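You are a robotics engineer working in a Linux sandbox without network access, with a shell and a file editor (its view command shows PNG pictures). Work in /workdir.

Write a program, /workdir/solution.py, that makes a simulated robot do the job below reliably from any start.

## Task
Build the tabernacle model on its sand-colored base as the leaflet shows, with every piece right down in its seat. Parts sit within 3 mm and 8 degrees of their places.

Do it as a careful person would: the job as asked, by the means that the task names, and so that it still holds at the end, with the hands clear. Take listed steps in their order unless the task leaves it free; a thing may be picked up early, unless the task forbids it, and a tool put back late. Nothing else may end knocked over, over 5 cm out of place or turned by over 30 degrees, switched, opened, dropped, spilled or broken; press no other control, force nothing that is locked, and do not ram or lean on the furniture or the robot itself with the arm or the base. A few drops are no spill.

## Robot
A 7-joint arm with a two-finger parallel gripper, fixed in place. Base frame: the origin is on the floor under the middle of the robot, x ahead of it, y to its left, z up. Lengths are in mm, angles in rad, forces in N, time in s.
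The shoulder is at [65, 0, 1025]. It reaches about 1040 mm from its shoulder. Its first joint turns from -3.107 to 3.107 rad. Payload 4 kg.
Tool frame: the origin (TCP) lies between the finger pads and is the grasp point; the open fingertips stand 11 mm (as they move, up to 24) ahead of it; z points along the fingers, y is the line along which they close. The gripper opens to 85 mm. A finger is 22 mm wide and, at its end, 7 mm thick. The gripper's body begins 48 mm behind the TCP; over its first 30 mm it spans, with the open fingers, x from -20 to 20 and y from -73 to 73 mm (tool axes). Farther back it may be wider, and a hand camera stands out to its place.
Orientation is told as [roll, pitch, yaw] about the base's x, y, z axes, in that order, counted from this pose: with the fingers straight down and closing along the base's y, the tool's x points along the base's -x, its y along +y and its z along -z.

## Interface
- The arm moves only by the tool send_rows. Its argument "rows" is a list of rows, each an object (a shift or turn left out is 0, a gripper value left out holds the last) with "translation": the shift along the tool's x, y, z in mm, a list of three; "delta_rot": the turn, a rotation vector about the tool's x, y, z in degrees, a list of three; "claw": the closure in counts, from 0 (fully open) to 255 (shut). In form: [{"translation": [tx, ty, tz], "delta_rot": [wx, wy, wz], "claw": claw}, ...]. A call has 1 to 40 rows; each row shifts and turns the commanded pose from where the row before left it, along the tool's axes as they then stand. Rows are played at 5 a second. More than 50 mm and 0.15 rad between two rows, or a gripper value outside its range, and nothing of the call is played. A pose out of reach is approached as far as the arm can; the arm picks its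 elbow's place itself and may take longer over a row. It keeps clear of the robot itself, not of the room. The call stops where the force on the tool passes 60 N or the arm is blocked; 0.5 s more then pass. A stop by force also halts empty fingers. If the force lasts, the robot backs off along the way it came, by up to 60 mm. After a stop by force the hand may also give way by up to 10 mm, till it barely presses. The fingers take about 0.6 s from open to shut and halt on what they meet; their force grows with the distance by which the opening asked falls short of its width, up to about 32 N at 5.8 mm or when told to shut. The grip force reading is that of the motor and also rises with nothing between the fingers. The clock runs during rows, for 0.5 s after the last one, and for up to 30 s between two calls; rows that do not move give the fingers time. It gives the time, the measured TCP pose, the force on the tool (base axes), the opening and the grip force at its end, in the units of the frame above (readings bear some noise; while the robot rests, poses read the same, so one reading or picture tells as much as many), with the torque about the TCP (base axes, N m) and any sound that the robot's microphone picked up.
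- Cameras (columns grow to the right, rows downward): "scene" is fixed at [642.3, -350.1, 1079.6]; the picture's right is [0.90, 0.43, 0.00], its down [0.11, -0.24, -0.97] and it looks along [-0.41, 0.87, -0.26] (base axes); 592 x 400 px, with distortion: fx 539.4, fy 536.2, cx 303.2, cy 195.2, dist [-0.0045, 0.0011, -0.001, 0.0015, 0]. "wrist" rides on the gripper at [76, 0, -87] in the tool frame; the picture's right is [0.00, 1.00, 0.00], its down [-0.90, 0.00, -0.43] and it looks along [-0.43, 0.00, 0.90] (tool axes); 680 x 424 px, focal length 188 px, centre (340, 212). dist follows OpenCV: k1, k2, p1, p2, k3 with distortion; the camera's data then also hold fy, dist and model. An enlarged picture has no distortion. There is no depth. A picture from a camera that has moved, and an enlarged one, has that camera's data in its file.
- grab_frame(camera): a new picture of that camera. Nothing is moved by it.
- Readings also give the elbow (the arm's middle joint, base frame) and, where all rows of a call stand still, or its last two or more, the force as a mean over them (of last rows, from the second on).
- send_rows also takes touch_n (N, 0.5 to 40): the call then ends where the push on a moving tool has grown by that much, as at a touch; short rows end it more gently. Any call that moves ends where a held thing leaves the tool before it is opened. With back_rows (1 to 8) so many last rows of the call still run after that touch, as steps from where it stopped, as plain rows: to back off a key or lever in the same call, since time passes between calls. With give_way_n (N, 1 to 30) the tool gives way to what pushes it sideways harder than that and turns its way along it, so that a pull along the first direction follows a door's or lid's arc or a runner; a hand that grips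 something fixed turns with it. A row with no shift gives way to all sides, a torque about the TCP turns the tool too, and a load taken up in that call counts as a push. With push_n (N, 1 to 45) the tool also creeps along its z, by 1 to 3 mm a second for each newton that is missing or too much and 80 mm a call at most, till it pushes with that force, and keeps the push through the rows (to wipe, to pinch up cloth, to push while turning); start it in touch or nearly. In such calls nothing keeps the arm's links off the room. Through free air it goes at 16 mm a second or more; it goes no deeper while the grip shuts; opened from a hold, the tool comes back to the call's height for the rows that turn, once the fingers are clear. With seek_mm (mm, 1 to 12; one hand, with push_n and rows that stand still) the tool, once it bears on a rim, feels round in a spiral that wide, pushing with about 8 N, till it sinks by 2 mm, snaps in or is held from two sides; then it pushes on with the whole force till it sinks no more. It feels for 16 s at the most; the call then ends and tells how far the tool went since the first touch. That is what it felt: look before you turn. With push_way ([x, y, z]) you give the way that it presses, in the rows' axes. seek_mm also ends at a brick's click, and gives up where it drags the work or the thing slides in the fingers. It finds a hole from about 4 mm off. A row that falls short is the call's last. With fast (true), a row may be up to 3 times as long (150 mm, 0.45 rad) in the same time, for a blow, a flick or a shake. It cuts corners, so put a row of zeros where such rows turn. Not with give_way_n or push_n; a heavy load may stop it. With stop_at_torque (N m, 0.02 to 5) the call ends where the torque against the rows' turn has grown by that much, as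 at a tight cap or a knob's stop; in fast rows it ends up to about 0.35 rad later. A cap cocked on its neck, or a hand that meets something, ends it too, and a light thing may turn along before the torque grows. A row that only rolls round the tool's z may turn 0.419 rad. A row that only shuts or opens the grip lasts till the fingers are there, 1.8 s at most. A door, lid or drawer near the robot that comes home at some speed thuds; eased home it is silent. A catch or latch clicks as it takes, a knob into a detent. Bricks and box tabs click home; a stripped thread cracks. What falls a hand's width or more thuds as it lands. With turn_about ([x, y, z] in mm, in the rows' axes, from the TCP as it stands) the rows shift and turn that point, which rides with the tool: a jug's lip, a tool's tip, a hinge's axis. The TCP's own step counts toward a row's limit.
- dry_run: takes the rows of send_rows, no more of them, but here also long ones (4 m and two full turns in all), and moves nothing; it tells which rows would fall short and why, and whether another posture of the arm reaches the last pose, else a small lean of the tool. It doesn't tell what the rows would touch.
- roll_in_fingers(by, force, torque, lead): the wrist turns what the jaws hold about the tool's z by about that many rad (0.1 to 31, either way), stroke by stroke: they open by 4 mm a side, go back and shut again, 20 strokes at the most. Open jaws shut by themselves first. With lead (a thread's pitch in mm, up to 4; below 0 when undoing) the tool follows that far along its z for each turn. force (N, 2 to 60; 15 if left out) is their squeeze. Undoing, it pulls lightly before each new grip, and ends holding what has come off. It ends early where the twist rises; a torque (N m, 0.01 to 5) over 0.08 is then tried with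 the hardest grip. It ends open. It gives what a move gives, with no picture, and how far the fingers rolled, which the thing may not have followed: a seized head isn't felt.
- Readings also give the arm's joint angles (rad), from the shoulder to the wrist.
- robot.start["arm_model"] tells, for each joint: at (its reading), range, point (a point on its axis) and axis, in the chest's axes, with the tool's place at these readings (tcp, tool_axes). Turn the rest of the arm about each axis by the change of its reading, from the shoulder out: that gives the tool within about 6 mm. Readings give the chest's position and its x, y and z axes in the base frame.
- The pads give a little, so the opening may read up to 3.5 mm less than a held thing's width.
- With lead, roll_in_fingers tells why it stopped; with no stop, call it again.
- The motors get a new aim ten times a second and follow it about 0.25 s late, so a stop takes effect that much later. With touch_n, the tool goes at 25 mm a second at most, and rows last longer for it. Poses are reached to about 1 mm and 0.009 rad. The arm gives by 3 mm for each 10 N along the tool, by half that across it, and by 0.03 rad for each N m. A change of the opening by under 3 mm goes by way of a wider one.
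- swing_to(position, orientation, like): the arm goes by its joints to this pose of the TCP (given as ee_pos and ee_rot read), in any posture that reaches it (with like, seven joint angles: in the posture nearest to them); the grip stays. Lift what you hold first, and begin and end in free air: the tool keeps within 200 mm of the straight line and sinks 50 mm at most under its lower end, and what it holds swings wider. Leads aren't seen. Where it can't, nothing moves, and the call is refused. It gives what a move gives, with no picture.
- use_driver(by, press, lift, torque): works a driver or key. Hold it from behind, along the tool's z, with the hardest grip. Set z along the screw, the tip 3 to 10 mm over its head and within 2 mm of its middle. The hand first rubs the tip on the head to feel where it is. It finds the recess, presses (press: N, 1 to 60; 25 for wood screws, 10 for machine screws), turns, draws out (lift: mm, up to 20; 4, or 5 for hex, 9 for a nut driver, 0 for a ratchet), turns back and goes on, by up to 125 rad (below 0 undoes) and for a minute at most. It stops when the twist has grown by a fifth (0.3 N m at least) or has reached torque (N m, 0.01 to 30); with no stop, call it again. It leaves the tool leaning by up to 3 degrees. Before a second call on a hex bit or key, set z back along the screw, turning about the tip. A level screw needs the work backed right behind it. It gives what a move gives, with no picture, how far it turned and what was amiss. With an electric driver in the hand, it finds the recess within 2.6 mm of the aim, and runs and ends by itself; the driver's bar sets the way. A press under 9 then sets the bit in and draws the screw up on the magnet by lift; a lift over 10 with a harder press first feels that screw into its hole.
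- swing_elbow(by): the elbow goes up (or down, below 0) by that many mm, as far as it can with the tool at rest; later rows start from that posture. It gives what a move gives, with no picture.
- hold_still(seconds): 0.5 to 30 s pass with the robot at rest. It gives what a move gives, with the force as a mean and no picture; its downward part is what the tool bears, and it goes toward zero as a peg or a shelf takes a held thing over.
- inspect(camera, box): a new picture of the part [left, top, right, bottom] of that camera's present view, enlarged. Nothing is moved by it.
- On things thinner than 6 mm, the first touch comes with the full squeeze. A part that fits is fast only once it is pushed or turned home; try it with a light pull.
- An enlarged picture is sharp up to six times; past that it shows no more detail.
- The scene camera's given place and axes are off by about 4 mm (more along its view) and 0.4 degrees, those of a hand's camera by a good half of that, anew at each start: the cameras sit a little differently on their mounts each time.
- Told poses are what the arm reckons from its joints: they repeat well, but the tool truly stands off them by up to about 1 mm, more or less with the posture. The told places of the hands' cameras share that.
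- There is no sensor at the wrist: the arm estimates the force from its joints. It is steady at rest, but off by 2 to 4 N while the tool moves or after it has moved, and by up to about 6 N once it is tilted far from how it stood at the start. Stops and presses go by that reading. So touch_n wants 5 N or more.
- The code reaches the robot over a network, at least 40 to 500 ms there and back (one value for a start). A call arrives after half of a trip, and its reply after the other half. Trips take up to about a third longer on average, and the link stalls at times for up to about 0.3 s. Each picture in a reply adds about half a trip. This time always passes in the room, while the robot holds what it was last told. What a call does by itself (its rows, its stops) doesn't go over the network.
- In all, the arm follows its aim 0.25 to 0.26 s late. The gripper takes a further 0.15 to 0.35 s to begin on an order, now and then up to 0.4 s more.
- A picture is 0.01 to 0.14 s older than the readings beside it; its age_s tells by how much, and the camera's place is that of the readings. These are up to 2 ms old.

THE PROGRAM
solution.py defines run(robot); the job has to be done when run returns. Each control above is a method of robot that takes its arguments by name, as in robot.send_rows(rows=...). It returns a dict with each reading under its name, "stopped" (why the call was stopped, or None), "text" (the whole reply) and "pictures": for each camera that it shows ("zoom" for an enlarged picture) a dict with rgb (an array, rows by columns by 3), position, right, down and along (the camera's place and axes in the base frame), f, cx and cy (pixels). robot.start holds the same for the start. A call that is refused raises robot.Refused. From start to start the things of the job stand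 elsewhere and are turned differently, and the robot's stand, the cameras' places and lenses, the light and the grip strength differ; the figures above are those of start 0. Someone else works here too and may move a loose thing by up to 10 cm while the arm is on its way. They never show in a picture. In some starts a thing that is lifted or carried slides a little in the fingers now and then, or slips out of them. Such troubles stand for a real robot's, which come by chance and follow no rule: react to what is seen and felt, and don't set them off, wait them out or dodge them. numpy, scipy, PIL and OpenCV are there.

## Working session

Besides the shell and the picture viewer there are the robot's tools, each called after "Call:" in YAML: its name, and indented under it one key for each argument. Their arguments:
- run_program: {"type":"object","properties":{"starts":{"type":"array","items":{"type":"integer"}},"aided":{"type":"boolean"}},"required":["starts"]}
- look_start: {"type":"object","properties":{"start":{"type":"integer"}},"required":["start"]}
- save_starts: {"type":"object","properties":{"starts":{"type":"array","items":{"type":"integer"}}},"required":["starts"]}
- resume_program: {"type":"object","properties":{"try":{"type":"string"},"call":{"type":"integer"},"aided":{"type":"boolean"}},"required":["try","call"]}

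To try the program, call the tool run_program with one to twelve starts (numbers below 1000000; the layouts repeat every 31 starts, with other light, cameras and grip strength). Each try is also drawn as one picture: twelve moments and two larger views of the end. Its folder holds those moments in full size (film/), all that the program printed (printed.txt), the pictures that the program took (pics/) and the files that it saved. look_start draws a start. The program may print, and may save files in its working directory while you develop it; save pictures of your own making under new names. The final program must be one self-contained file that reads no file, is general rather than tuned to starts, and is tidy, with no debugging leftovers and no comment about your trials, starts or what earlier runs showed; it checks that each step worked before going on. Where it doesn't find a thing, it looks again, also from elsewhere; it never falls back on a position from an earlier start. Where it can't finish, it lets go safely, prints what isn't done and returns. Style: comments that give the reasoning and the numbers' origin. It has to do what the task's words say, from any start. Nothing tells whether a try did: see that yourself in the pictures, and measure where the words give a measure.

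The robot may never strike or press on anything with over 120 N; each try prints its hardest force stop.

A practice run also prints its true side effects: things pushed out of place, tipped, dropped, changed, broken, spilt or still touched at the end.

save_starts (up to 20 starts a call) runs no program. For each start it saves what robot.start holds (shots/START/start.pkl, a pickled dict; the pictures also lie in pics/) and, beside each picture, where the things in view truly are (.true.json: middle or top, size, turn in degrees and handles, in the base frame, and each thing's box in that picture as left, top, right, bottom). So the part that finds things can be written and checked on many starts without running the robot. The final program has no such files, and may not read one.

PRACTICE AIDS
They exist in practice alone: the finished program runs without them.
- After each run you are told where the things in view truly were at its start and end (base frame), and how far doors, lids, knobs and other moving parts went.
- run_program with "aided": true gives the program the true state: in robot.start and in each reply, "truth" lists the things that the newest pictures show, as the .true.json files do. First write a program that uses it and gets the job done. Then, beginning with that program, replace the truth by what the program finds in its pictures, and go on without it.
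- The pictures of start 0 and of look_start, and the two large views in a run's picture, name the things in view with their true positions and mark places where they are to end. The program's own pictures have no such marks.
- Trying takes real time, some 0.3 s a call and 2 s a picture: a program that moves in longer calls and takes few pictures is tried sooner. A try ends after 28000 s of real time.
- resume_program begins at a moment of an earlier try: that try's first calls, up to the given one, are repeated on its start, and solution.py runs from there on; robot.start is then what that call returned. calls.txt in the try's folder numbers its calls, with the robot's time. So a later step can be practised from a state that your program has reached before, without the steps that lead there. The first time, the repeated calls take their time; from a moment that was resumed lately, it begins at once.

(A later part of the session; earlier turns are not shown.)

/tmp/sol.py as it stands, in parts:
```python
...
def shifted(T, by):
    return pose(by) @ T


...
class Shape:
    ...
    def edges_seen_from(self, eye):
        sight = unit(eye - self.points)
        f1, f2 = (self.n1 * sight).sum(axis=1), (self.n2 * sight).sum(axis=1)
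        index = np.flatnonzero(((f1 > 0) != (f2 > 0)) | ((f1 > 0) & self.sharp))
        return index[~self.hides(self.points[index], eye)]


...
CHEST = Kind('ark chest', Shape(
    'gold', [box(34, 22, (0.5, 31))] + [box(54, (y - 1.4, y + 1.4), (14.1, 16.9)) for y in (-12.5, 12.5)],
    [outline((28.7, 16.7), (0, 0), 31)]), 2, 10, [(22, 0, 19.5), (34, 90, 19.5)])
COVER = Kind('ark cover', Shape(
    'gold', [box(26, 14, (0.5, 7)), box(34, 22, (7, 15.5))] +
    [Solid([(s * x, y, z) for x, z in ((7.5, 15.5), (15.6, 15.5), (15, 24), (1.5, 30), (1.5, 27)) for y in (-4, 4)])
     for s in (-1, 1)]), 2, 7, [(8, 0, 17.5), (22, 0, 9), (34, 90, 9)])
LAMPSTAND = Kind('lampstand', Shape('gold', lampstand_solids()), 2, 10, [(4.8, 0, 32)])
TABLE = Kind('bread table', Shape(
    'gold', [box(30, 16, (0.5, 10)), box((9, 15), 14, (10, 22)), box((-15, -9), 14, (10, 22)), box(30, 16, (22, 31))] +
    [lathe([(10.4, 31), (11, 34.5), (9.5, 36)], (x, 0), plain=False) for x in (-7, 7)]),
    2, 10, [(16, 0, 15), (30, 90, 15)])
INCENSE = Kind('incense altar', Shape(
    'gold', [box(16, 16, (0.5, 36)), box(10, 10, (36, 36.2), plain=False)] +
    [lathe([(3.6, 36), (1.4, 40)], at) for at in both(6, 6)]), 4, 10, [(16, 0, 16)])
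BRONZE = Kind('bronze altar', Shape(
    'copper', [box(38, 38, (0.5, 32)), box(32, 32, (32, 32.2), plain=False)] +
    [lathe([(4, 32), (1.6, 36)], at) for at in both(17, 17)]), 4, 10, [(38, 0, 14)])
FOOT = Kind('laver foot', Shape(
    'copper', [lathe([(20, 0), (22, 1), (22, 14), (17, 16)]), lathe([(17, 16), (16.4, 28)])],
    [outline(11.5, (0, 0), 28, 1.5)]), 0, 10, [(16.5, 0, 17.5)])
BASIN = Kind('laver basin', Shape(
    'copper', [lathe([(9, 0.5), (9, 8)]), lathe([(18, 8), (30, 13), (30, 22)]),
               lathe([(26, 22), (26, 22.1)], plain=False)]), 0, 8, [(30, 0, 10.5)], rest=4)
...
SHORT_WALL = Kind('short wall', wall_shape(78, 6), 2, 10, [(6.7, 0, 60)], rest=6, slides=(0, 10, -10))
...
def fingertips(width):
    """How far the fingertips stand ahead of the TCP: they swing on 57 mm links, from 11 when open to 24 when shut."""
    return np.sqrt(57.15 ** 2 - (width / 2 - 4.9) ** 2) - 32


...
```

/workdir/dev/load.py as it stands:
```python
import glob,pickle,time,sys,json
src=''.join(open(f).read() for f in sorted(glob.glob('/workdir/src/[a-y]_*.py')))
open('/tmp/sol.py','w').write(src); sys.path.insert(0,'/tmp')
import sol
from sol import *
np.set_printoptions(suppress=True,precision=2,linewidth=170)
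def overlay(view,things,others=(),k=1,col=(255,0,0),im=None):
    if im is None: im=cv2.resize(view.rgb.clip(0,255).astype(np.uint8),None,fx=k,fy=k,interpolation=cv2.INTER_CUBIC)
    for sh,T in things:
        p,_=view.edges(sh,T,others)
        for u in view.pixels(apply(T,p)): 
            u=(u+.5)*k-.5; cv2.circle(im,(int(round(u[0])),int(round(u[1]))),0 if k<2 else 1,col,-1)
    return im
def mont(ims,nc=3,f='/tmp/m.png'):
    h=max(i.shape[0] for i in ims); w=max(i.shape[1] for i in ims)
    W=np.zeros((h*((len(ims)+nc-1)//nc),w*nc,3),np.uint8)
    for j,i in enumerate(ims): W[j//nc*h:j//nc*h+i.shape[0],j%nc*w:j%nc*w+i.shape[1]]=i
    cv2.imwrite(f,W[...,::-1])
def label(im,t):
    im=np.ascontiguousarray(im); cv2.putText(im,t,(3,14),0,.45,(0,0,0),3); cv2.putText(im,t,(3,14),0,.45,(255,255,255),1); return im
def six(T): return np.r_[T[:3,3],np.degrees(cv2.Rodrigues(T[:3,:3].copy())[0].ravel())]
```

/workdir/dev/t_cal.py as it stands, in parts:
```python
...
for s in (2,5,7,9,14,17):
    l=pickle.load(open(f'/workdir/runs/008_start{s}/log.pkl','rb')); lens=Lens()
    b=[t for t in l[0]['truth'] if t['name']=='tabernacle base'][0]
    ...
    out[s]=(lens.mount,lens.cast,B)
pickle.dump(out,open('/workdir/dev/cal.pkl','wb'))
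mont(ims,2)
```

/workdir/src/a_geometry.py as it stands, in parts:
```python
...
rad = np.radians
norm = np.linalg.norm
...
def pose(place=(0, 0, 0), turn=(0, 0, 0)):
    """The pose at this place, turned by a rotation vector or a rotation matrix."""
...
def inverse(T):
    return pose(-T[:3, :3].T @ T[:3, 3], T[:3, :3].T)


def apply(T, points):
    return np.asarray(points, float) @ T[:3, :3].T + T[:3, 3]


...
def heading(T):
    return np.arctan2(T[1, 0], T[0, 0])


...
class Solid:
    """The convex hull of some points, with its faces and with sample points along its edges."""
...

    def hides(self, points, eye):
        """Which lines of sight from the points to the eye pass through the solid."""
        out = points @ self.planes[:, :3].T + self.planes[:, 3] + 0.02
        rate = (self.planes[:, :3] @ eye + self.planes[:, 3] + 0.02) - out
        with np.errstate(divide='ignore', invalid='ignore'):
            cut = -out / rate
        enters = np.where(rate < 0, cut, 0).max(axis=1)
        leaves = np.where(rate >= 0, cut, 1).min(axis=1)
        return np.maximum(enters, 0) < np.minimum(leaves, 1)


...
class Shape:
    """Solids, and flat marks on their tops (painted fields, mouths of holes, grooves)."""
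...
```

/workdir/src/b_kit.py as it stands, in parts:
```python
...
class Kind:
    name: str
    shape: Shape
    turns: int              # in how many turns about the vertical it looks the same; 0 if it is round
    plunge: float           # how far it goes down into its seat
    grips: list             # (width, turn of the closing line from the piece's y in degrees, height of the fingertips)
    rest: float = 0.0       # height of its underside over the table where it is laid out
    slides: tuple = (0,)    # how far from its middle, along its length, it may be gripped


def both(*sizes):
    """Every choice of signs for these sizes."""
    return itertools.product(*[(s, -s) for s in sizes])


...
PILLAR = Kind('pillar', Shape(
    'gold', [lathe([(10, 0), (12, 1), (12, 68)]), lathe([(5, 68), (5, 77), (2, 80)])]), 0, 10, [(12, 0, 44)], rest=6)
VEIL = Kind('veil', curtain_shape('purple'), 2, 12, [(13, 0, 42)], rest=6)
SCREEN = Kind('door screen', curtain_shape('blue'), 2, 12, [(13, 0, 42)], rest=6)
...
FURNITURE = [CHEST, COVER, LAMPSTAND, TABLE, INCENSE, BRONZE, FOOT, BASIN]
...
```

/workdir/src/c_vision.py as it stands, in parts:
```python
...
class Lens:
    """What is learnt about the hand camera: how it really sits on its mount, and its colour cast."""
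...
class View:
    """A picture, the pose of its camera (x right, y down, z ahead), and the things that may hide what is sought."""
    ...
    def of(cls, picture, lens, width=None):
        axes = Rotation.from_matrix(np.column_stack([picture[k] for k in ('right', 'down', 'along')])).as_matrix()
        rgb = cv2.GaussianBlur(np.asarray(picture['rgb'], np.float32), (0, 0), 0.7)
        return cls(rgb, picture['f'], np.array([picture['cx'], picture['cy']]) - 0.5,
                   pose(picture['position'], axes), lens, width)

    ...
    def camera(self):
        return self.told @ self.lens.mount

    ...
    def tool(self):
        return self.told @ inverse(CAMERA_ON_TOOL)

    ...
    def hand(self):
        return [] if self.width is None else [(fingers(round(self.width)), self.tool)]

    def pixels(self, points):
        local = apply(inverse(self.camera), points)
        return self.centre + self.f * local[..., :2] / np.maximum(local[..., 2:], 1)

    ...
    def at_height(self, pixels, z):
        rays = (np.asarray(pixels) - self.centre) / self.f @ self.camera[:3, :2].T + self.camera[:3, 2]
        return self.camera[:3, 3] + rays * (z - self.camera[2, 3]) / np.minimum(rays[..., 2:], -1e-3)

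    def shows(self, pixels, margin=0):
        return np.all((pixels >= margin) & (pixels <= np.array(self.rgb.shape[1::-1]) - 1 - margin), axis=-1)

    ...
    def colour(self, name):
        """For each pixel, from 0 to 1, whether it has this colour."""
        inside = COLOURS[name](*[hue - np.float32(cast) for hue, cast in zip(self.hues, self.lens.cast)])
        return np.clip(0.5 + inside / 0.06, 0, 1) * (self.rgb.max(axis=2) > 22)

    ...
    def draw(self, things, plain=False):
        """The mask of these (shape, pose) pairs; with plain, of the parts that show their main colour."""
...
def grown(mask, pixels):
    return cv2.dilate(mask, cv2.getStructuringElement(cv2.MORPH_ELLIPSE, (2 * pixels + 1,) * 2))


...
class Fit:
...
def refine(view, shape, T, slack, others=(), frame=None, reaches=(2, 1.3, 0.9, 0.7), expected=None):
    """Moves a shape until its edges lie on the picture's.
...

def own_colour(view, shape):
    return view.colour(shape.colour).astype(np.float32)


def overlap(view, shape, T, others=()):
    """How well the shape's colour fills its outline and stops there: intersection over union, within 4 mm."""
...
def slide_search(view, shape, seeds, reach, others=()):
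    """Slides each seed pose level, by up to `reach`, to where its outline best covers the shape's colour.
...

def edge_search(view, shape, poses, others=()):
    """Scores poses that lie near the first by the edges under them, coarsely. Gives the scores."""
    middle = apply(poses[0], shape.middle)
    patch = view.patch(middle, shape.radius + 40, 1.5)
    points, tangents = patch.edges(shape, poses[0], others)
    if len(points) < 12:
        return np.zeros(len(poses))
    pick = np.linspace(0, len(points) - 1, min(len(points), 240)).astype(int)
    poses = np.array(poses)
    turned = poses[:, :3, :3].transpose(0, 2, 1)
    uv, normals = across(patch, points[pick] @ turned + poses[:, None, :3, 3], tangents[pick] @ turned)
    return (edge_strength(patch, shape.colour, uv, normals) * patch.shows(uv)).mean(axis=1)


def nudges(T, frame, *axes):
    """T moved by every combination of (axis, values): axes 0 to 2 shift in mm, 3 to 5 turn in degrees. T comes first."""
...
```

View /tmp/m.png

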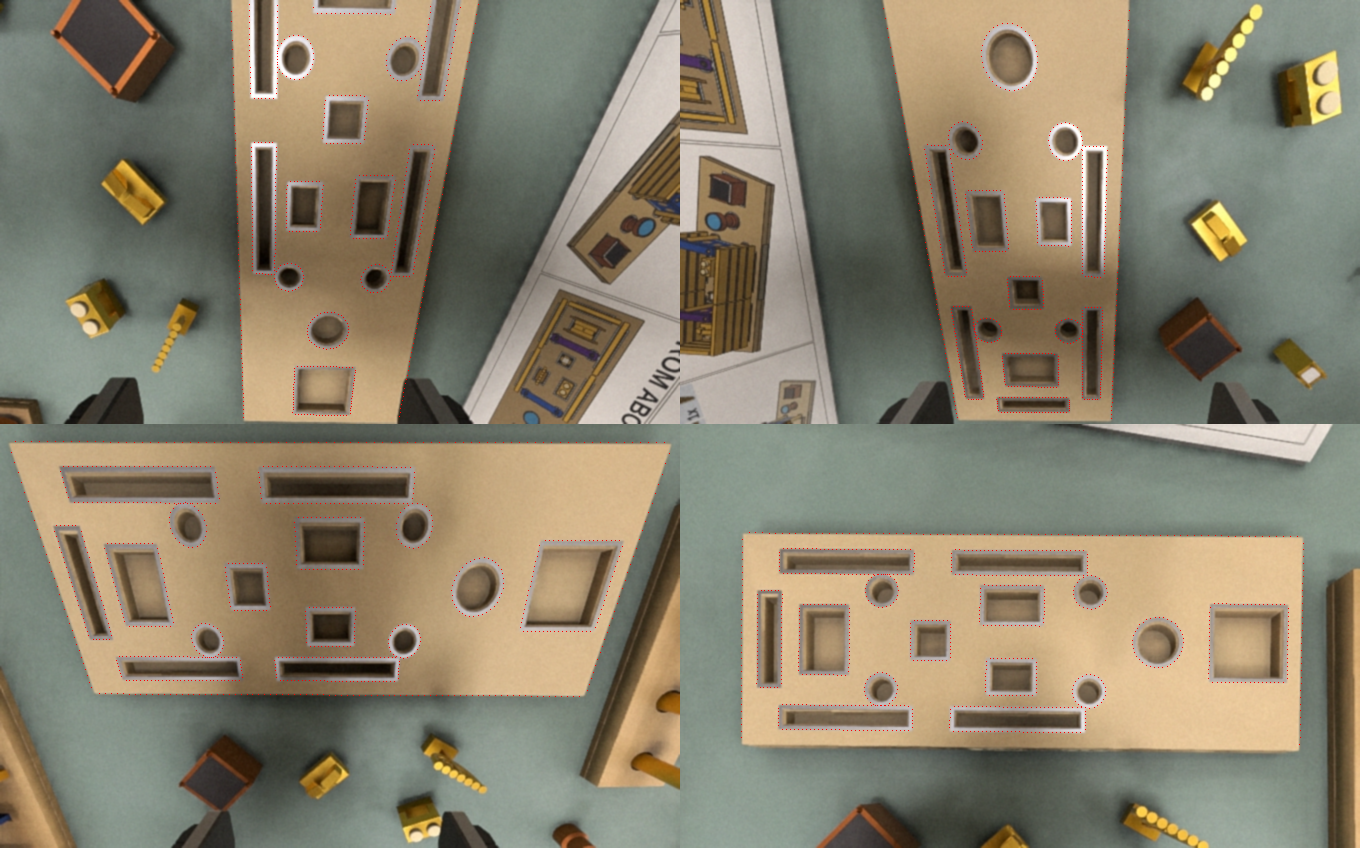

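```bash
cd /workdir; python3 - <<'E'
s=open('src/a_geometry.py').read()
s=s.replace('''    def hides(self, points, eye):
        hidden = np.zeros''','''    def above(self, z):
        """What shows of the shape when it stands in a hole this deep."""
        solids = [Solid(np.maximum(s.corners, (-np.inf, -np.inf, z)), s.plain) if s.corners[:, 2].min() < z else s
                  for s in self.solids if s.corners[:, 2].max() > z + 0.1]
        part = Shape(self.colour, solids)
        for name in ('points', 'tangents', 'n1', 'n2', 'sharp'):
            setattr(part, name, getattr(self, name)[self.points[:, 2] > z - 0.01])
        return part

    def hides(self, points, eye):
        hidden = np.zeros''')
open('src/a_geometry.py','w').write(s)
s=open('src/b_kit.py').read()
s=s.replace('''along its length, it may be gripped

''','''along its length, it may be gripped

    def __post_init__(self):
        self.seated = self.shape.above(self.plunge)
        self.laid_out = self.shape.above(min(self.plunge, 10)) if self.rest else self.shape

''',1)
open('src/b_kit.py','w').write(s)
E
cat >> src/c_vision.py <<'E'

def colour_spots(view, colour, height, others=()):
    """Places, taken to be at this height, where a colour gathers that the known things don't account for."""
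    scale = view.f / (view.camera[2, 3] - height)
    have = view.colour(colour) * (1 - grown(view.draw([*view.hand, *others]), max(1, round(3 * scale))))
    dense = cv2.GaussianBlur(np.float32(have), (0, 0), 7 * scale)
    peaks = np.argwhere((dense == grown(dense, round(14 * scale))) & (dense > 0.12))[:, ::-1]
    ground = cv2.GaussianBlur(np.float32(view.colour('table')), (0, 0), 25 * scale)
    return [view.at_height(uv, height) for uv in peaks if ground[uv[1], uv[0]] > 0.12]


STANDING_SLACK = (2, 2, 0.3, 0.3, 0.3, 6)


def match(view, shape, seeds, reach, others=(), slack=STANDING_SLACK):
    """The best fit of a shape near the seed poses, with a rating from 0 to 1 of its outline and its edges together."""
    best = 0.0, seeds[0]
    for score, T in slide_search(view, shape, seeds, reach, others)[:3]:
        if score > 0.45:
            fit = refine(view, shape, T, slack, others, reaches=(3, 2, 1.3, 0.9, 0.7, 0.7))
            best = max(best, (np.sqrt(fit.support) * overlap(view, shape, fit.pose, others), fit.pose),
                       key=lambda r: r[0])
    return best


def upright_poses(kind, place):
    return [pose(place, Z * rad(yaw)) for yaw in (np.arange(0, 360 / kind.turns, 10) if kind.turns else [0])]

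E
cat > dev/t_rec.py <<'E'
from load import *
cal=pickle.load(open('/workdir/dev/cal.pkl','rb')); ims=[]
for s in eval(sys.argv[1]):
    l=pickle.load(open(f'/workdir/runs/008_start{s}/log.pkl','rb')); lens=Lens(*cal[s][:2]); B=cal[s][2]; tz=B[2,3]-18
    truth={t['name']+str(t['centre']):t for e in l for t in e['truth']}.values()
    V=[View.of(e['pic'],lens,e['w']) for e in l]; W=V[2]; im=overlay(W,[],k=1.5)
    for col in ('purple','blue','copper','gold'):
        for p in colour_spots(W,col,tz+(20 if col in('gold','copper') else 55)):
            u=W.pixels(p)*1.5; cv2.circle(im,(int(u[0]),int(u[1])),9,(255,0,0),1)
            vs=[v for v in V[1:] if v.f>300 and v.shows(v.pixels(p),35*v.scale(p))]
            if not vs: continue
            v=max(vs,key=lambda v:v.scale(p)); t=time.time(); res=[]
            for k in FURNITURE+[PILLAR,VEIL,SCREEN]:
                if k.shape.colour==col:
                    q=W.at_height(W.pixels(p),tz+k.rest+k.laid_out.middle[2]); q[2]=tz+k.rest
                    res.append((*match(v,k.laid_out,upright_poses(k,q),16),k))
            res.sort(key=lambda r:-r[0]); sc,T,k=res[0]
            tr=min(truth,key=lambda t:norm(np.array(t['centre'][:2])-T[:2,3])); d=T[:2,3]-tr['centre'][:2]
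            print(s,col,apply(inverse(B),p)[:2].round(),[(r[2].name,round(float(r[0]),2)) for r in res[:2] if r[0]>0],*((tr['name'],d,round((np.degrees(heading(T))-tr['yaw']+45)%90-45,1)) if norm(d)<12 else ()),'t%.1f'%(time.time()-t))
            if sc>.3: cv2.putText(im,'%s %.2f'%(k.name[:9],sc),(int(u[0])+8,int(u[1])),0,.4,(255,255,255))
    ims.append(im[:400])
mont(ims,2)
E
cd dev; python3 t_rec.py "(2,5,7,9,14,17)"
```

```text
2 purple [-268. -134.] [('veil', 0.73)] veil [ 0.35 -0.31] -0.0 t0.5
2 copper [463.  20.] [('bronze altar', 0.27), ('laver foot', 0.25)] t0.5
2 copper [570.  -8.] [('laver foot', 0.4), ('bronze altar', 0.38)] t0.5
2 copper [568. -20.] [('laver foot', 0.41), ('bronze altar', 0.38)] t0.5
2 copper [ 74. -93.] [('laver foot', 0.66)] t0.2
2 copper [255. -99.] [('laver basin', 0.64)] t0.2
2 copper [ 280. -191.] [] t0.1
2 gold [255.  80.] [('pillar', 0.58), ('lampstand', 0.46)] t1.5
2 gold [232.  68.] [('pillar', 0.58), ('lampstand', 0.42)] t1.5
2 gold [246.  30.] [('pillar', 0.83), ('lampstand', 0.35)] pillar [0.06 0.53] -42.9 t1.7
2 gold [222.  21.] [('pillar', 0.83), ('lampstand', 0.33)] pillar [0.12 0.5 ] -42.7 t1.8
2 gold [237. -20.] [('pillar', 0.83), ('lampstand', 0.32)] pillar [0.37 0.74] -30.2 t1.7
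2 gold [221. -23.] [('pillar', 0.83), ('lampstand', 0.34)] pillar [0.34 0.74] -30.2 t1.7
2 gold [  85. -141.] [('bread table', 0.59), ('incense altar', 0.41)] t1.8
2 gold [ -52. -154.] [] ark chest [ 0.21 -0.37] 28.0 t0.3
2 gold [ 277. -183.] [('ark cover', 0.27), ('bread table', 0.24)] t1.2
2 gold [ 110. -186.] [] winged ark cover [-0.89  2.81] 7.0 t0.3
2 gold [ -63. -203.] [] incense altar [3.69 0.54] 24.0 t0.3
5 purple [-264. -139.] [('veil', 0.76)] veil [ 0.11 -1.84] 0.1 t0.5
5 purple [-307. -143.] [('veil', 0.41)] t0.5
5 copper [ 122. -135.] [] t0.1
5 copper [ 116. -232.] [('laver foot', 0.54)] t0.2
5 gold [ 91. 101.] [('lampstand', 0.76), ('ark cover', 0.49)] t2.4
5 gold [290.  48.] [('pillar', 0.82), ('lampstand', 0.31)] pillar [ 0.31 -0.44] 44.2 t2.0
5 gold [262.  38.] [('pillar', 0.83), ('lampstand', 0.33)] pillar [ 0.44 -0.47] 44.1 t1.8
5 gold [282.  -3.] [('pillar', 0.83), ('lampstand', 0.33)] pillar [0.56 0.12] -41.7 t1.9
5 gold [256.  -7.] [('pillar', 0.83), ('lampstand', 0.31)] pillar [0.54 0.  ] -25.9 t1.8
5 gold [ -33. -129.] [('ark cover', 0.77), ('pillar', 0.46)] winged ark cover [ 0.69 -1.03] -0.6 t2.4
5 gold [  19. -157.] [('bread table', 0.73), ('incense altar', 0.45)] t2.5
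5 gold [-152. -203.] [] ark chest [-0.07 -1.6 ] -2.0 t0.4
5 gold [  33. -210.] [] incense altar [3.91 2.19] 28.0 t0.4
7 purple [-281. -207.] [('veil', 0.67)] veil [-0.28 -0.45] 1.2 t0.5
7 copper [ -73. -114.] [] t0.1
7 copper [ 201. -187.] [('laver foot', 0.59)] t0.2
7 gold [-298.   54.] [('ark chest', 0.47), ('ark cover', 0.46)] t2.8
7 gold [247.  33.] [('pillar', 0.79), ('lampstand', 0.34)] pillar [-0.61  0.2 ] 34.3 t2.0
7 gold [232.  28.] [('pillar', 0.79), ('lampstand', 0.33)] pillar [-0.62  0.22] 34.3 t1.8
7 gold [235. -19.] [('pillar', 0.79), ('lampstand', 0.33)] pillar [-0.54 -0.06] -38.7 t1.8
7 gold [  77. -106.] [('lampstand', 0.57), ('pillar', 0.31)] t1.8
7 gold [ 244. -115.] [('pillar', 0.8), ('lampstand', 0.33)] pillar [-0.93  0.46] 29.6 t1.8
7 gold [ -11. -126.] [('ark cover', 0.74), ('lampstand', 0.36)] winged ark cover [-0.98  0.03] -0.1 t2.6
7 gold [  67. -159.] [] t0.3
7 gold [-101. -195.] [] incense altar [ 5.09 -0.72] -5.0 t0.3
7 gold [ -32. -255.] [('ark chest', 0.78), ('ark cover', 0.55)] ark chest [-0.14 -0.68] 0.5 t2.5
9 purple [-254. -180.] [('veil', 0.69)] veil [-0.38 -0.6 ] 0.7 t0.5
9 copper [-293.  -90.] [] t0.1
9 copper [ -75. -116.] [('laver foot', 0.64)] t0.2
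9 gold [264.  58.] [('pillar', 0.79), ('lampstand', 0.33)] pillar [-1.33  0.95] 40.1 t1.9
9 gold [244.  50.] [('pillar', 0.79), ('lampstand', 0.33)] pillar [-1.28  0.95] 40.0 t1.8
9 gold [273.   8.] [('pillar', 0.8), ('lampstand', 0.33)] pillar [-0.99  1.7 ] 21.3 t1.9
9 gold [255.   4.] [('pillar', 0.8), ('lampstand', 0.3)] pillar [-0.97  1.68] 21.5 t1.8
9 gold [-352.   -2.] [('pillar', 0.38), ('lampstand', 0.38)] t1.5
9 gold [ -15. -111.] [('bread table', 0.64), ('incense altar', 0.45)] t1.6
9 gold [-168. -139.] [('ark chest', 0.76), ('ark cover', 0.54)] ark chest [-1.24  0.71] -0.6 t2.4
9 gold [ -41. -217.] [] winged ark cover [1.17 1.42] -41.0 t0.4
9 gold [  40. -222.] [] t0.4
9 gold [  64. -259.] [('incense altar', 0.63), ('bread table', 0.37)] incense altar [-0.55  0.11] -0.7 t2.1
14 purple [-251. -168.] [('veil', 0.7)] veil [-0.39 -0.03] 0.9 t0.5
14 copper [ 184. -102.] [('laver foot', 0.6)] t0.2
14 copper [ 231. -137.] [('bronze altar', 0.6), ('laver foot', 0.26)] bronze altar [0.03 1.32] 0.3 t0.6
14 gold [ 136. -126.] [('lampstand', 0.76), ('pillar', 0.36)] t1.7
14 gold [ 232. -131.] [] t0.3
14 gold [  32. -157.] [('bread table', 0.69), ('ark cover', 0.44)] t2.4
14 gold [ -40. -161.] [('ark chest', 0.77), ('ark cover', 0.57)] ark chest [0.41 0.43] -0.6 t2.5
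14 gold [ 105. -184.] [] winged ark cover [-0.25  1.41] -32.0 t0.3
14 gold [-246. -213.] [('incense altar', 0.77), ('ark cover', 0.39)] incense altar [-0.54  0.48] -0.0 t2.1
17 purple [-281. -169.] [('veil', 0.72)] veil [0.75 0.57] 0.2 t0.5
17 copper [-101. -136.] [('laver foot', 0.61)] t0.2
17 gold [237.  70.] [('pillar', 0.84), ('lampstand', 0.32)] pillar [-0.77 -0.01] -38.4 t1.7
17 gold [236.  20.] [('pillar', 0.84), ('lampstand', 0.31)] pillar [-0.83 -0.03] 37.3 t1.5
17 gold [-363.   12.] [('pillar', 0.45), ('lampstand', 0.42)] t1.5
17 gold [234. -31.] [('pillar', 0.84), ('lampstand', 0.31)] pillar [ 0.03 -0.03] 39.1 t1.4
17 gold [ 170. -108.] [('lampstand', 0.78), ('ark cover', 0.44)] t2.1
17 gold [   4. -125.] [('bread table', 0.59), ('incense altar', 0.43)] t1.9
17 gold [ -29. -199.] [('incense altar', 0.82), ('bread table', 0.6)] incense altar [0.51 0.86] 1.2 t1.8
17 gold [-140. -205.] [] ark chest [-0.19  0.91] -26.0 t0.3
```

View /tmp/m.png

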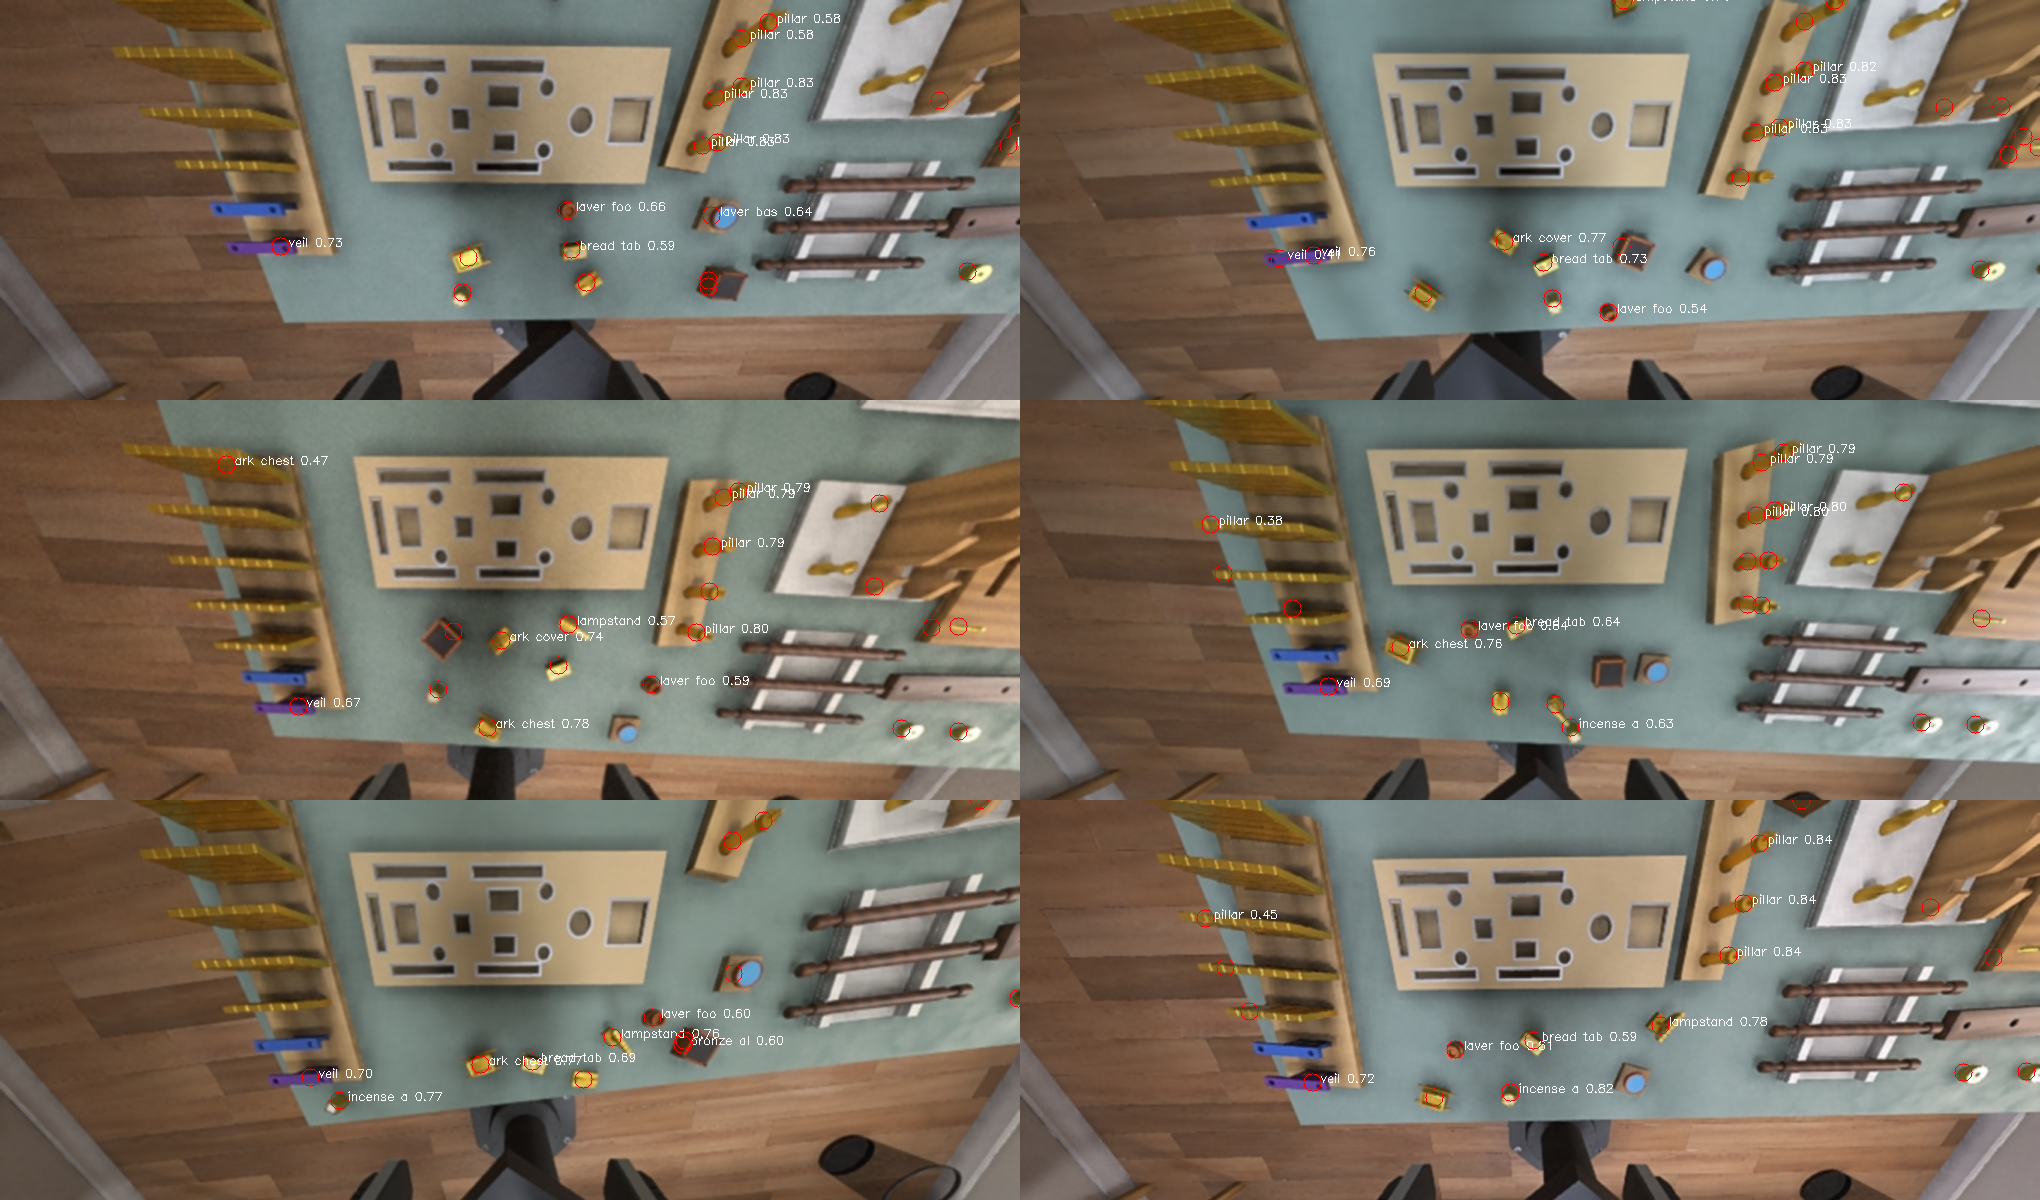

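```bash
cd /workdir; python3 - <<'E'
s=open('src/c_vision.py').read()
a=s.index("def own_colour"); b=s.index("def edge_search")
s=s[:a]+'''def slide_search(view, shape, seeds, reach, others=(), detail=1.3):
    """Slides each seed pose level, by up to `reach`, to where its outline best covers the shape's colour.

    The score is an intersection over union within 4 mm of the outline; parts of another colour (bread, water, the
    altars' tops) count where the picture shows neither the main colour nor the table. Gives (score, pose), best first.
    """
    middle = apply(seeds[0], shape.middle)
    patch = view.patch(middle, 1.15 * shape.radius + 1.3 * reach + 8, detail)
    scale = patch.scale(middle)
    pad = round(reach * scale)
    seen = 1 - grown(patch.draw([*patch.hand, *others]), 1)
    main = patch.colour(shape.colour)
    seen, main, other = (np.pad(np.float32(seen * m), pad) for m in (1, main, (1 - main) * (1 - patch.colour('table'))))
    results = []
    for T in seeds:
        whole, plain = patch.draw([(shape, T)]), patch.draw([(shape, T)], plain=True)
        if whole.sum() < 12:
            continue
        near = grown(whole, max(2, round(4 * scale)))
        u, v, w, h = cv2.boundingRect(near)
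        right, trim, stray, area = (
            cv2.matchTemplate(a[v:v + h + 2 * pad, u:u + w + 2 * pad], np.float32(b[v:v + h, u:u + w]), cv2.TM_CCORR)
            for a, b in ((main, plain), (other, whole - plain), (main, near - whole), (seen, whole)))
        _, score, _, at = cv2.minMaxLoc((right + trim) / np.maximum(area + stray, 0.5 * whole.sum()))
        middle = apply(T, shape.middle)
        by = patch.at_height(patch.pixels(middle) + np.array(at) - pad, middle[2]) - middle if pad else np.zeros(3)
        results.append((score, shifted(T, by)))
    return sorted(results, key=lambda r: -r[0])


def overlap(view, shape, T, others=()):
    return max((score for score, _ in slide_search(view, shape, [T], 0, others, detail=3)), default=0.0)


'''+s[b:]
s=s.replace('''    peaks = np.argwhere((dense == grown(dense, round(14 * scale))) & (dense > 0.12))[:, ::-1]
    ground = cv2.GaussianBlur(np.float32(view.colour('table')), (0, 0), 25 * scale)
    return [view.at_height(uv, height) for uv in peaks if ground[uv[1], uv[0]] > 0.12]
''','''    peaks = np.argwhere((dense == grown(dense, round(14 * scale))) & (dense > 0.08))[:, ::-1]
    return [view.at_height(uv, height) for uv in peaks]
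''')
open('src/c_vision.py','w').write(s)
E
cat > dev/t_rec.py <<'E'
from load import *
cal=pickle.load(open('/workdir/dev/cal.pkl','rb')); ims=[]
for s in eval(sys.argv[1]):
    l=pickle.load(open(f'/workdir/runs/008_start{s}/log.pkl','rb')); lens=Lens(*cal[s][:2]); B=cal[s][2]; tz=B[2,3]-18
    truth={t['name']+str(t['centre']):t for e in l for t in e['truth']}.values()
    V=[View.of(e['pic'],lens,e['w']) for e in l]; done=[]
    for v in V[4:7]:
      for col in ('purple','blue','copper','gold'):
        for p in colour_spots(v,col,tz+(20 if col in('gold','copper') else 55)):
            if not v.shows(v.pixels(p),30*v.scale(p)) or any(norm(p-q)<20 for q in done): continue
            t=time.time(); res=[]; done.append(p)
            for k in FURNITURE+[PILLAR,VEIL,SCREEN]:
                if k.shape.colour==col:
                    q=v.at_height(v.pixels(p),tz+k.rest+k.laid_out.middle[2]); q[2]=tz+k.rest
                    res.append((*match(v,k.laid_out,upright_poses(k,q),22),k))
            res.sort(key=lambda r:-r[0]); sc,T,k=res[0]
            if sc==0: continue
            im=overlay(v.patch(apply(T,k.shape.middle),k.shape.radius+8,9),[(k.laid_out,T)],k=2.5)[:240,:240]
            ims.append(label(im,f'{s} {k.name[:9]} {sc:.2f} {res[1][0] if len(res)>1 else 0:.2f} ov{overlap(v,k.laid_out,T):.2f}'))
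mont(ims,8)
E
cd dev; time python3 t_rec.py "(2,5,7,9,14,17)"
```

```text
real	1m38.529s
user	1m38.536s
sys	0m0.413s
```

View /tmp/m.png

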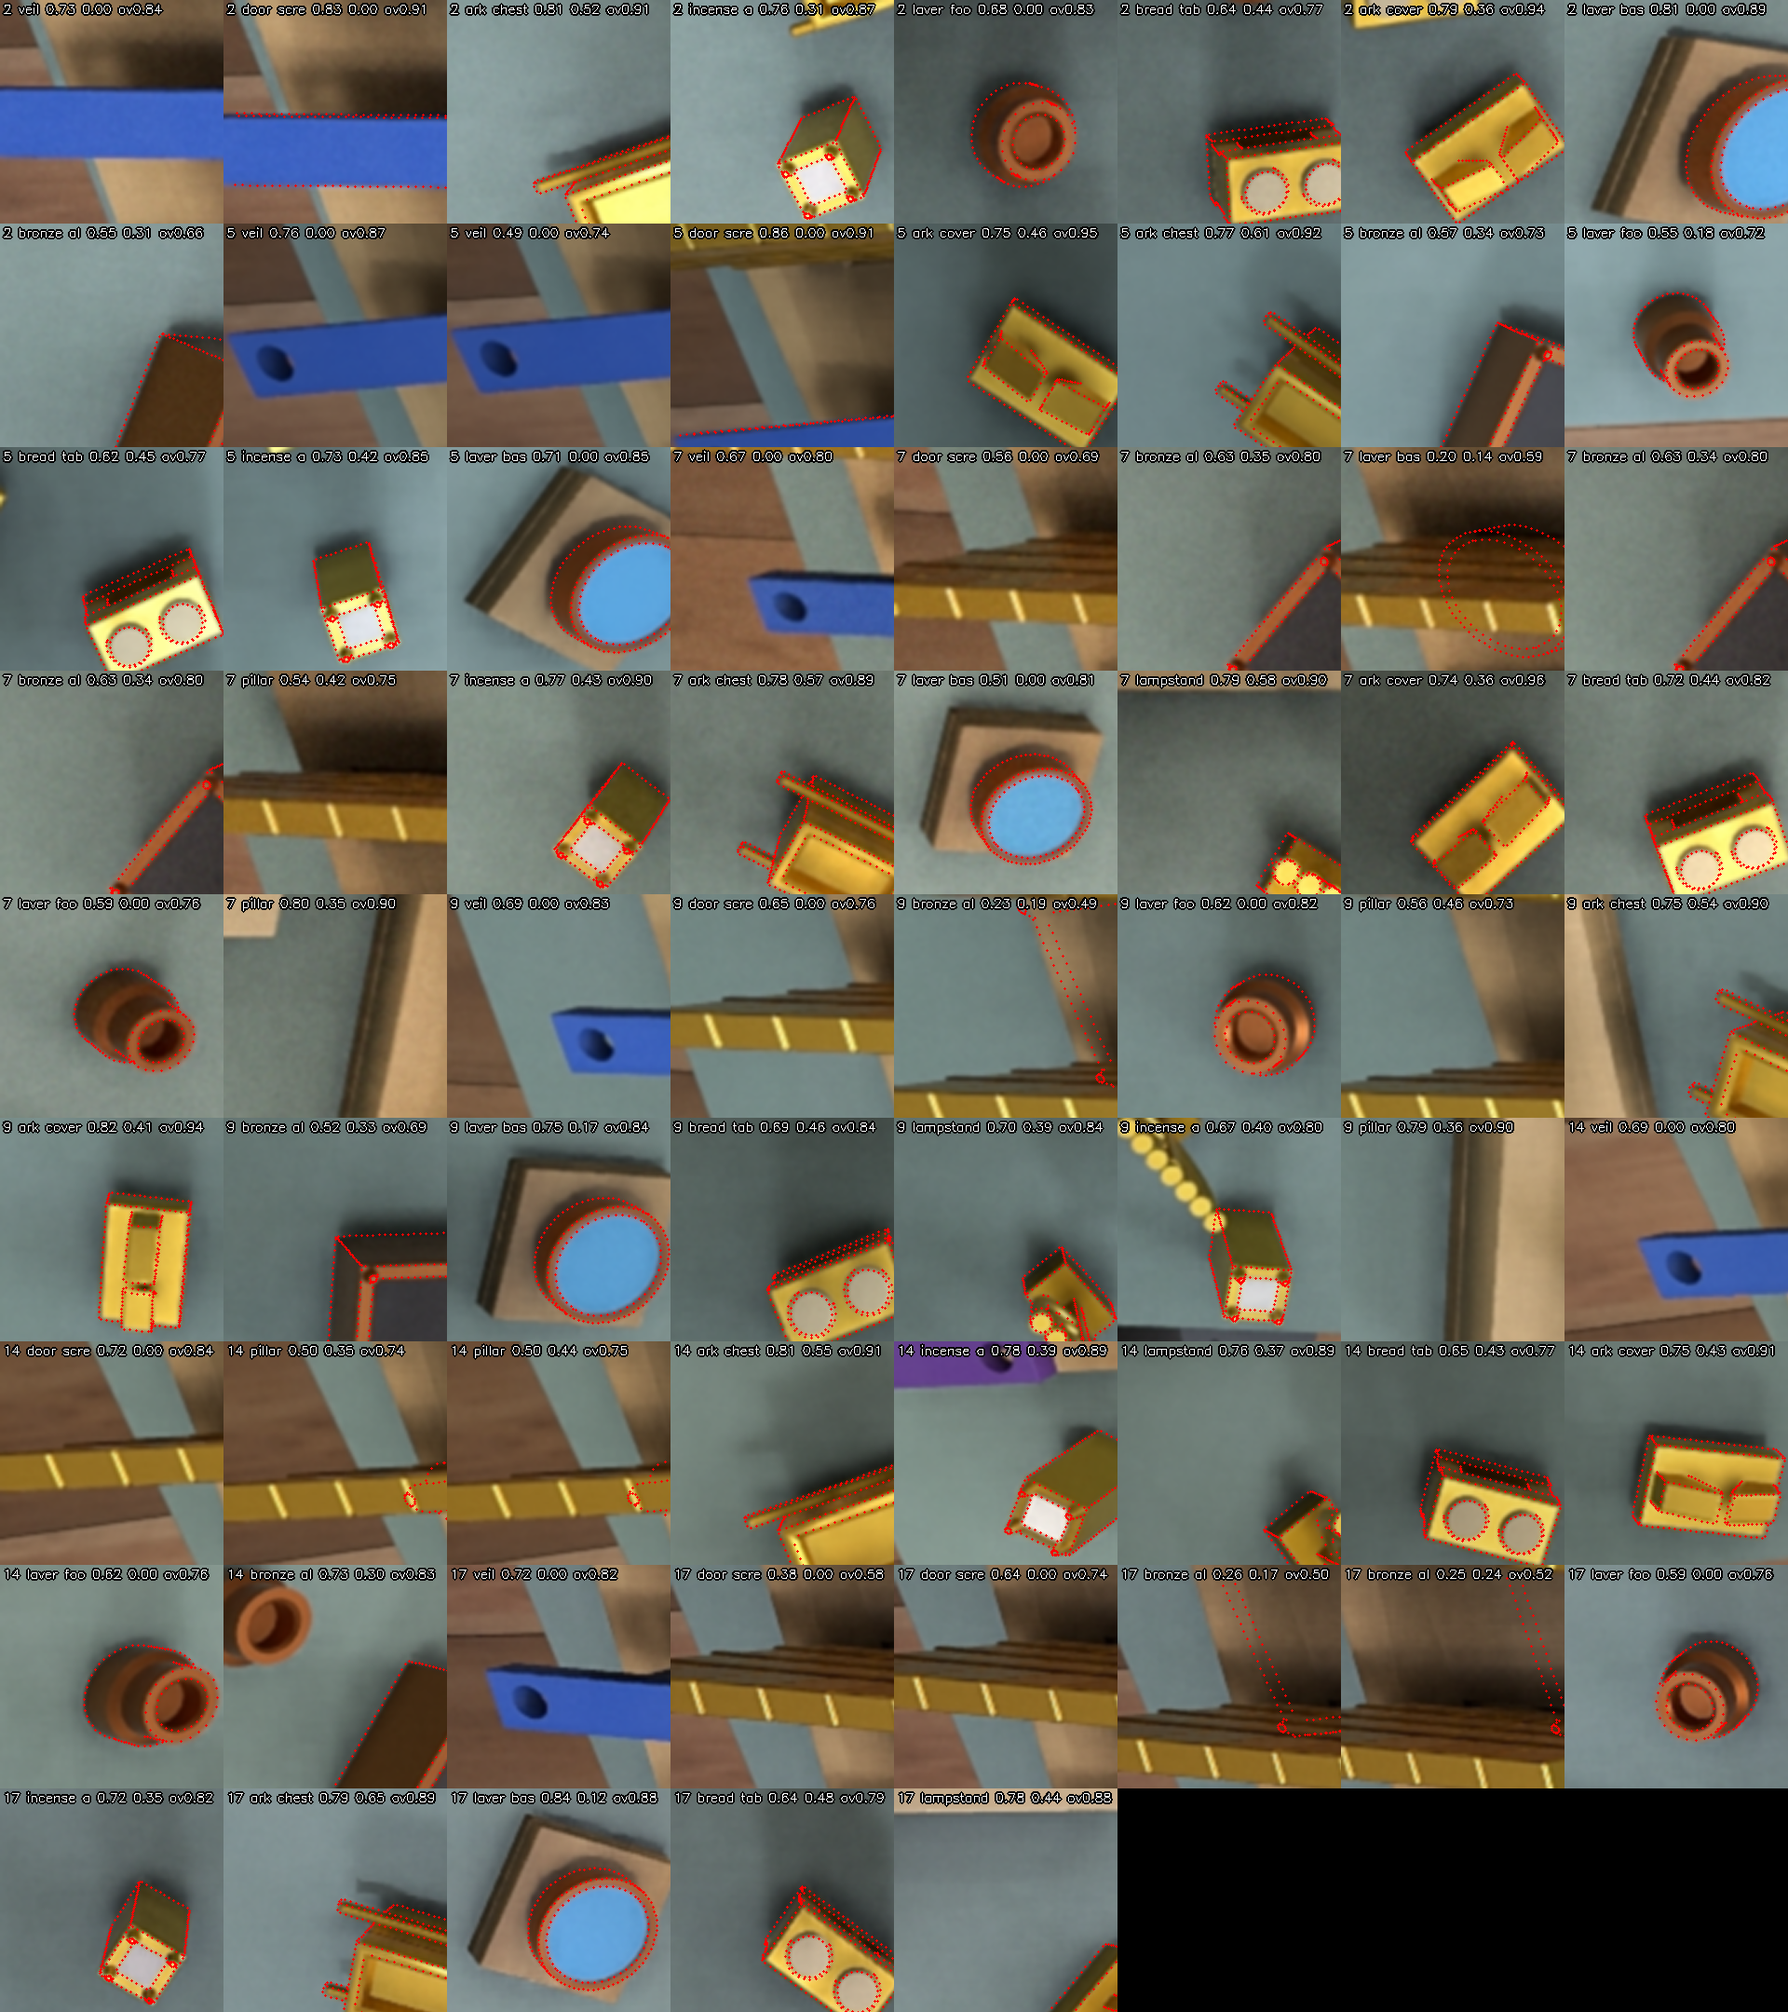

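```bash
cd /workdir; cat >> src/c_vision.py <<'E'

def fit_held(view, shape, grip, others=()):
    """Where a piece sits in the fingers, starting from `grip`, its pose in the tool's frame. Gives a Fit in that frame.

    The pads leave it three ways to move: along their x and z, and round the closing line.
    """
    pads = view.tool @ pose(Z * (fingertips(view.width) - 8))
    expected = view.tool @ grip
    down = -pads[2, :3]
    poses = nudges(expected, pads, (0, np.arange(-4.5, 5, 1.5)), (4, np.arange(-15, 16, 2.5)))
    poses = [shifted(T, pads[:3, :3] @ (down * (1, 0, 1)) * drop) for drop in [0, *np.arange(-6, 20, 1.5)] for T in poses]
    scores = edge_search(view, shape, poses, others)
    middles = np.array([apply(T, shape.corners[[0, -1]]).ravel() for T in poses])
    starts = [0]
    for i in np.argsort(-scores)[:60]:
        if len(starts) < 5 and norm(middles[starts] - middles[i], axis=1).min() > 3:
            starts.append(i)
    rated = []
    for i in starts:
        fit = refine(view, shape, poses[i], (2, 1, 5, 0.7, 4, 0.7), others, pads, (1.5, 1.2, 0.9, 0.7, 0.6, 0.6), expected)
        moved = norm(apply(fit.pose, shape.corners) - apply(expected, shape.corners), axis=1).mean()
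        rated.append((fit.support * np.sqrt(overlap(view, shape, fit.pose, others)) - 0.002 * moved, fit))
    fit = max(rated, key=lambda r: r[0])[1]
    return Fit(inverse(view.tool) @ fit.pose, fit.support, fit.count)

E
cat > dev/t_hand.py <<'E'
from load import *
cal=pickle.load(open('/workdir/dev/cal.pkl','rb')); lens=Lens(*cal[2][:2]); ims=[]
l=pickle.load(open('/workdir/runs/006_start2/log.pkl','rb')); m=pickle.load(open('/workdir/runs/007_start2/log.pkl','rb'))
for e,k,yaw,tip in [(l[0],CHEST,90,22),(l[4],INCENSE,0,23),(l[8],COVER,0,18),(l[12],TABLE,0,21),(l[16],FOOT,0,19),(l[20],BASIN,0,10),(l[24],BRONZE,0,15),(l[28],LAMPSTAND,0,40),(m[0],PILLAR,0,60),(m[4],VEIL,0,50),(m[9],SHORT_WALL,0,58)]:
    v=View.of(e['pic'],lens,e['w']); G=pose((0,0,tip+fingertips(e['w'])),np.diag([-1.,1,-1]))@pose(turn=Z*rad(yaw))
    t=time.time(); f=fit_held(v,k.shape,G); T=v.tool@f.pose
    print(k.name,e['w'],round(f.support,2),f.count,'ov %.2f'%overlap(v,k.shape,T),six(f.pose@inverse(G)@pose(G[:3,3]))-np.r_[G[:3,3],0,0,0],'t%.1f'%(time.time()-t))
    im=overlay(v,[(k.shape,T)],k=2); im=overlay(v,[],k=2,im=im)
    p=v.hand[0][0]; idx=p.edges_seen_from(apply(inverse(v.tool),v.camera[:3,3]))
    for u in v.pixels(apply(v.tool,p.points[idx])): cv2.circle(im,(int(u[0]*2+1),int(u[1]*2+1)),1,(0,255,255),-1)
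    ims.append(im[200:800,440:920])
mont(ims,4)
l=pickle.load(open('/workdir/runs/008_start7/log.pkl','rb')); v=View.of(l[5]['pic'],Lens(*cal[7][:2]),85)
a,b=v.hues
for name,(x,y) in dict(bronze_side=(212,150),bronze2=(150,110),top=(183,140),foot=(662,232),foot2=(655,240)).items(): print(name,v.rgb[y,x],a[y,x]-v.lens.cast[0],b[y,x]-v.lens.cast[1])
E
cd dev; time python3 t_hand.py
```

```text
ark chest 33.9 0.78 272 ov 0.98 [-0.3  -0.48  1.64  0.09 -0.37  0.02] t1.1
incense altar 16.0 0.87 177 ov 0.91 [ 0.47 -0.06  0.35 -0.48 -0.36 -0.06] t0.9
ark cover 8.1 0.87 116 ov 0.96 [-1.06 -0.66  1.57  0.2   0.19 -0.13] t0.9
bread table 16.0 0.77 177 ov 0.93 [-1.89 -0.25  0.52 -0.14  0.63  0.27] t0.9
laver foot 16.8 0.75 85 ov 0.79 [ 0.14 -0.68 -0.28  0.15 -0.88  0.02] t0.8
laver basin 29.7 0.84 160 ov 0.90 [-3.69 -0.31 -0.16 -0.05 -0.3  -0.01] t0.9
bronze altar 38.1 0.93 290 ov 0.96 [-2.23 -0.12  1.45 -0.48 -0.6   0.02] t1.1
lampstand 4.8 0.86 192 ov 0.95 [ 0.61 -0.73  0.67  0.22 -0.44  0.44] t1.1
pillar 12.0 0.9 144 ov 0.92 [-1.22 -0.78  4.29  0.38  1.46 -0.02] t1.0
veil 13.2 0.88 168 ov 0.85 [-1.15 -0.16  0.23 -0.17 -0.63  0.02] t1.0
short wall 6.7 0.83 211 ov 0.93 [-0.88  0.12  2.65 -0.38  0.18  0.37] t0.9
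bronze_side [99.21 60.19 38.43] 0.4208078384399414 0.36133221626281736
bronze2 [72.7  78.33 74.45] -0.10756111145019531 0.013856449127197266
top [54.5  48.17 47.86] 0.06920599937438965 -0.02995558738708496
foot [65.31 40.62 17.35] 0.3899054527282715 0.6625633621215821
foot2 [83.42 49.34 21.07] 0.4463191032409668 0.6969883823394776
real	0m11.721s
user	0m11.567s
sys	0m0.395s
```

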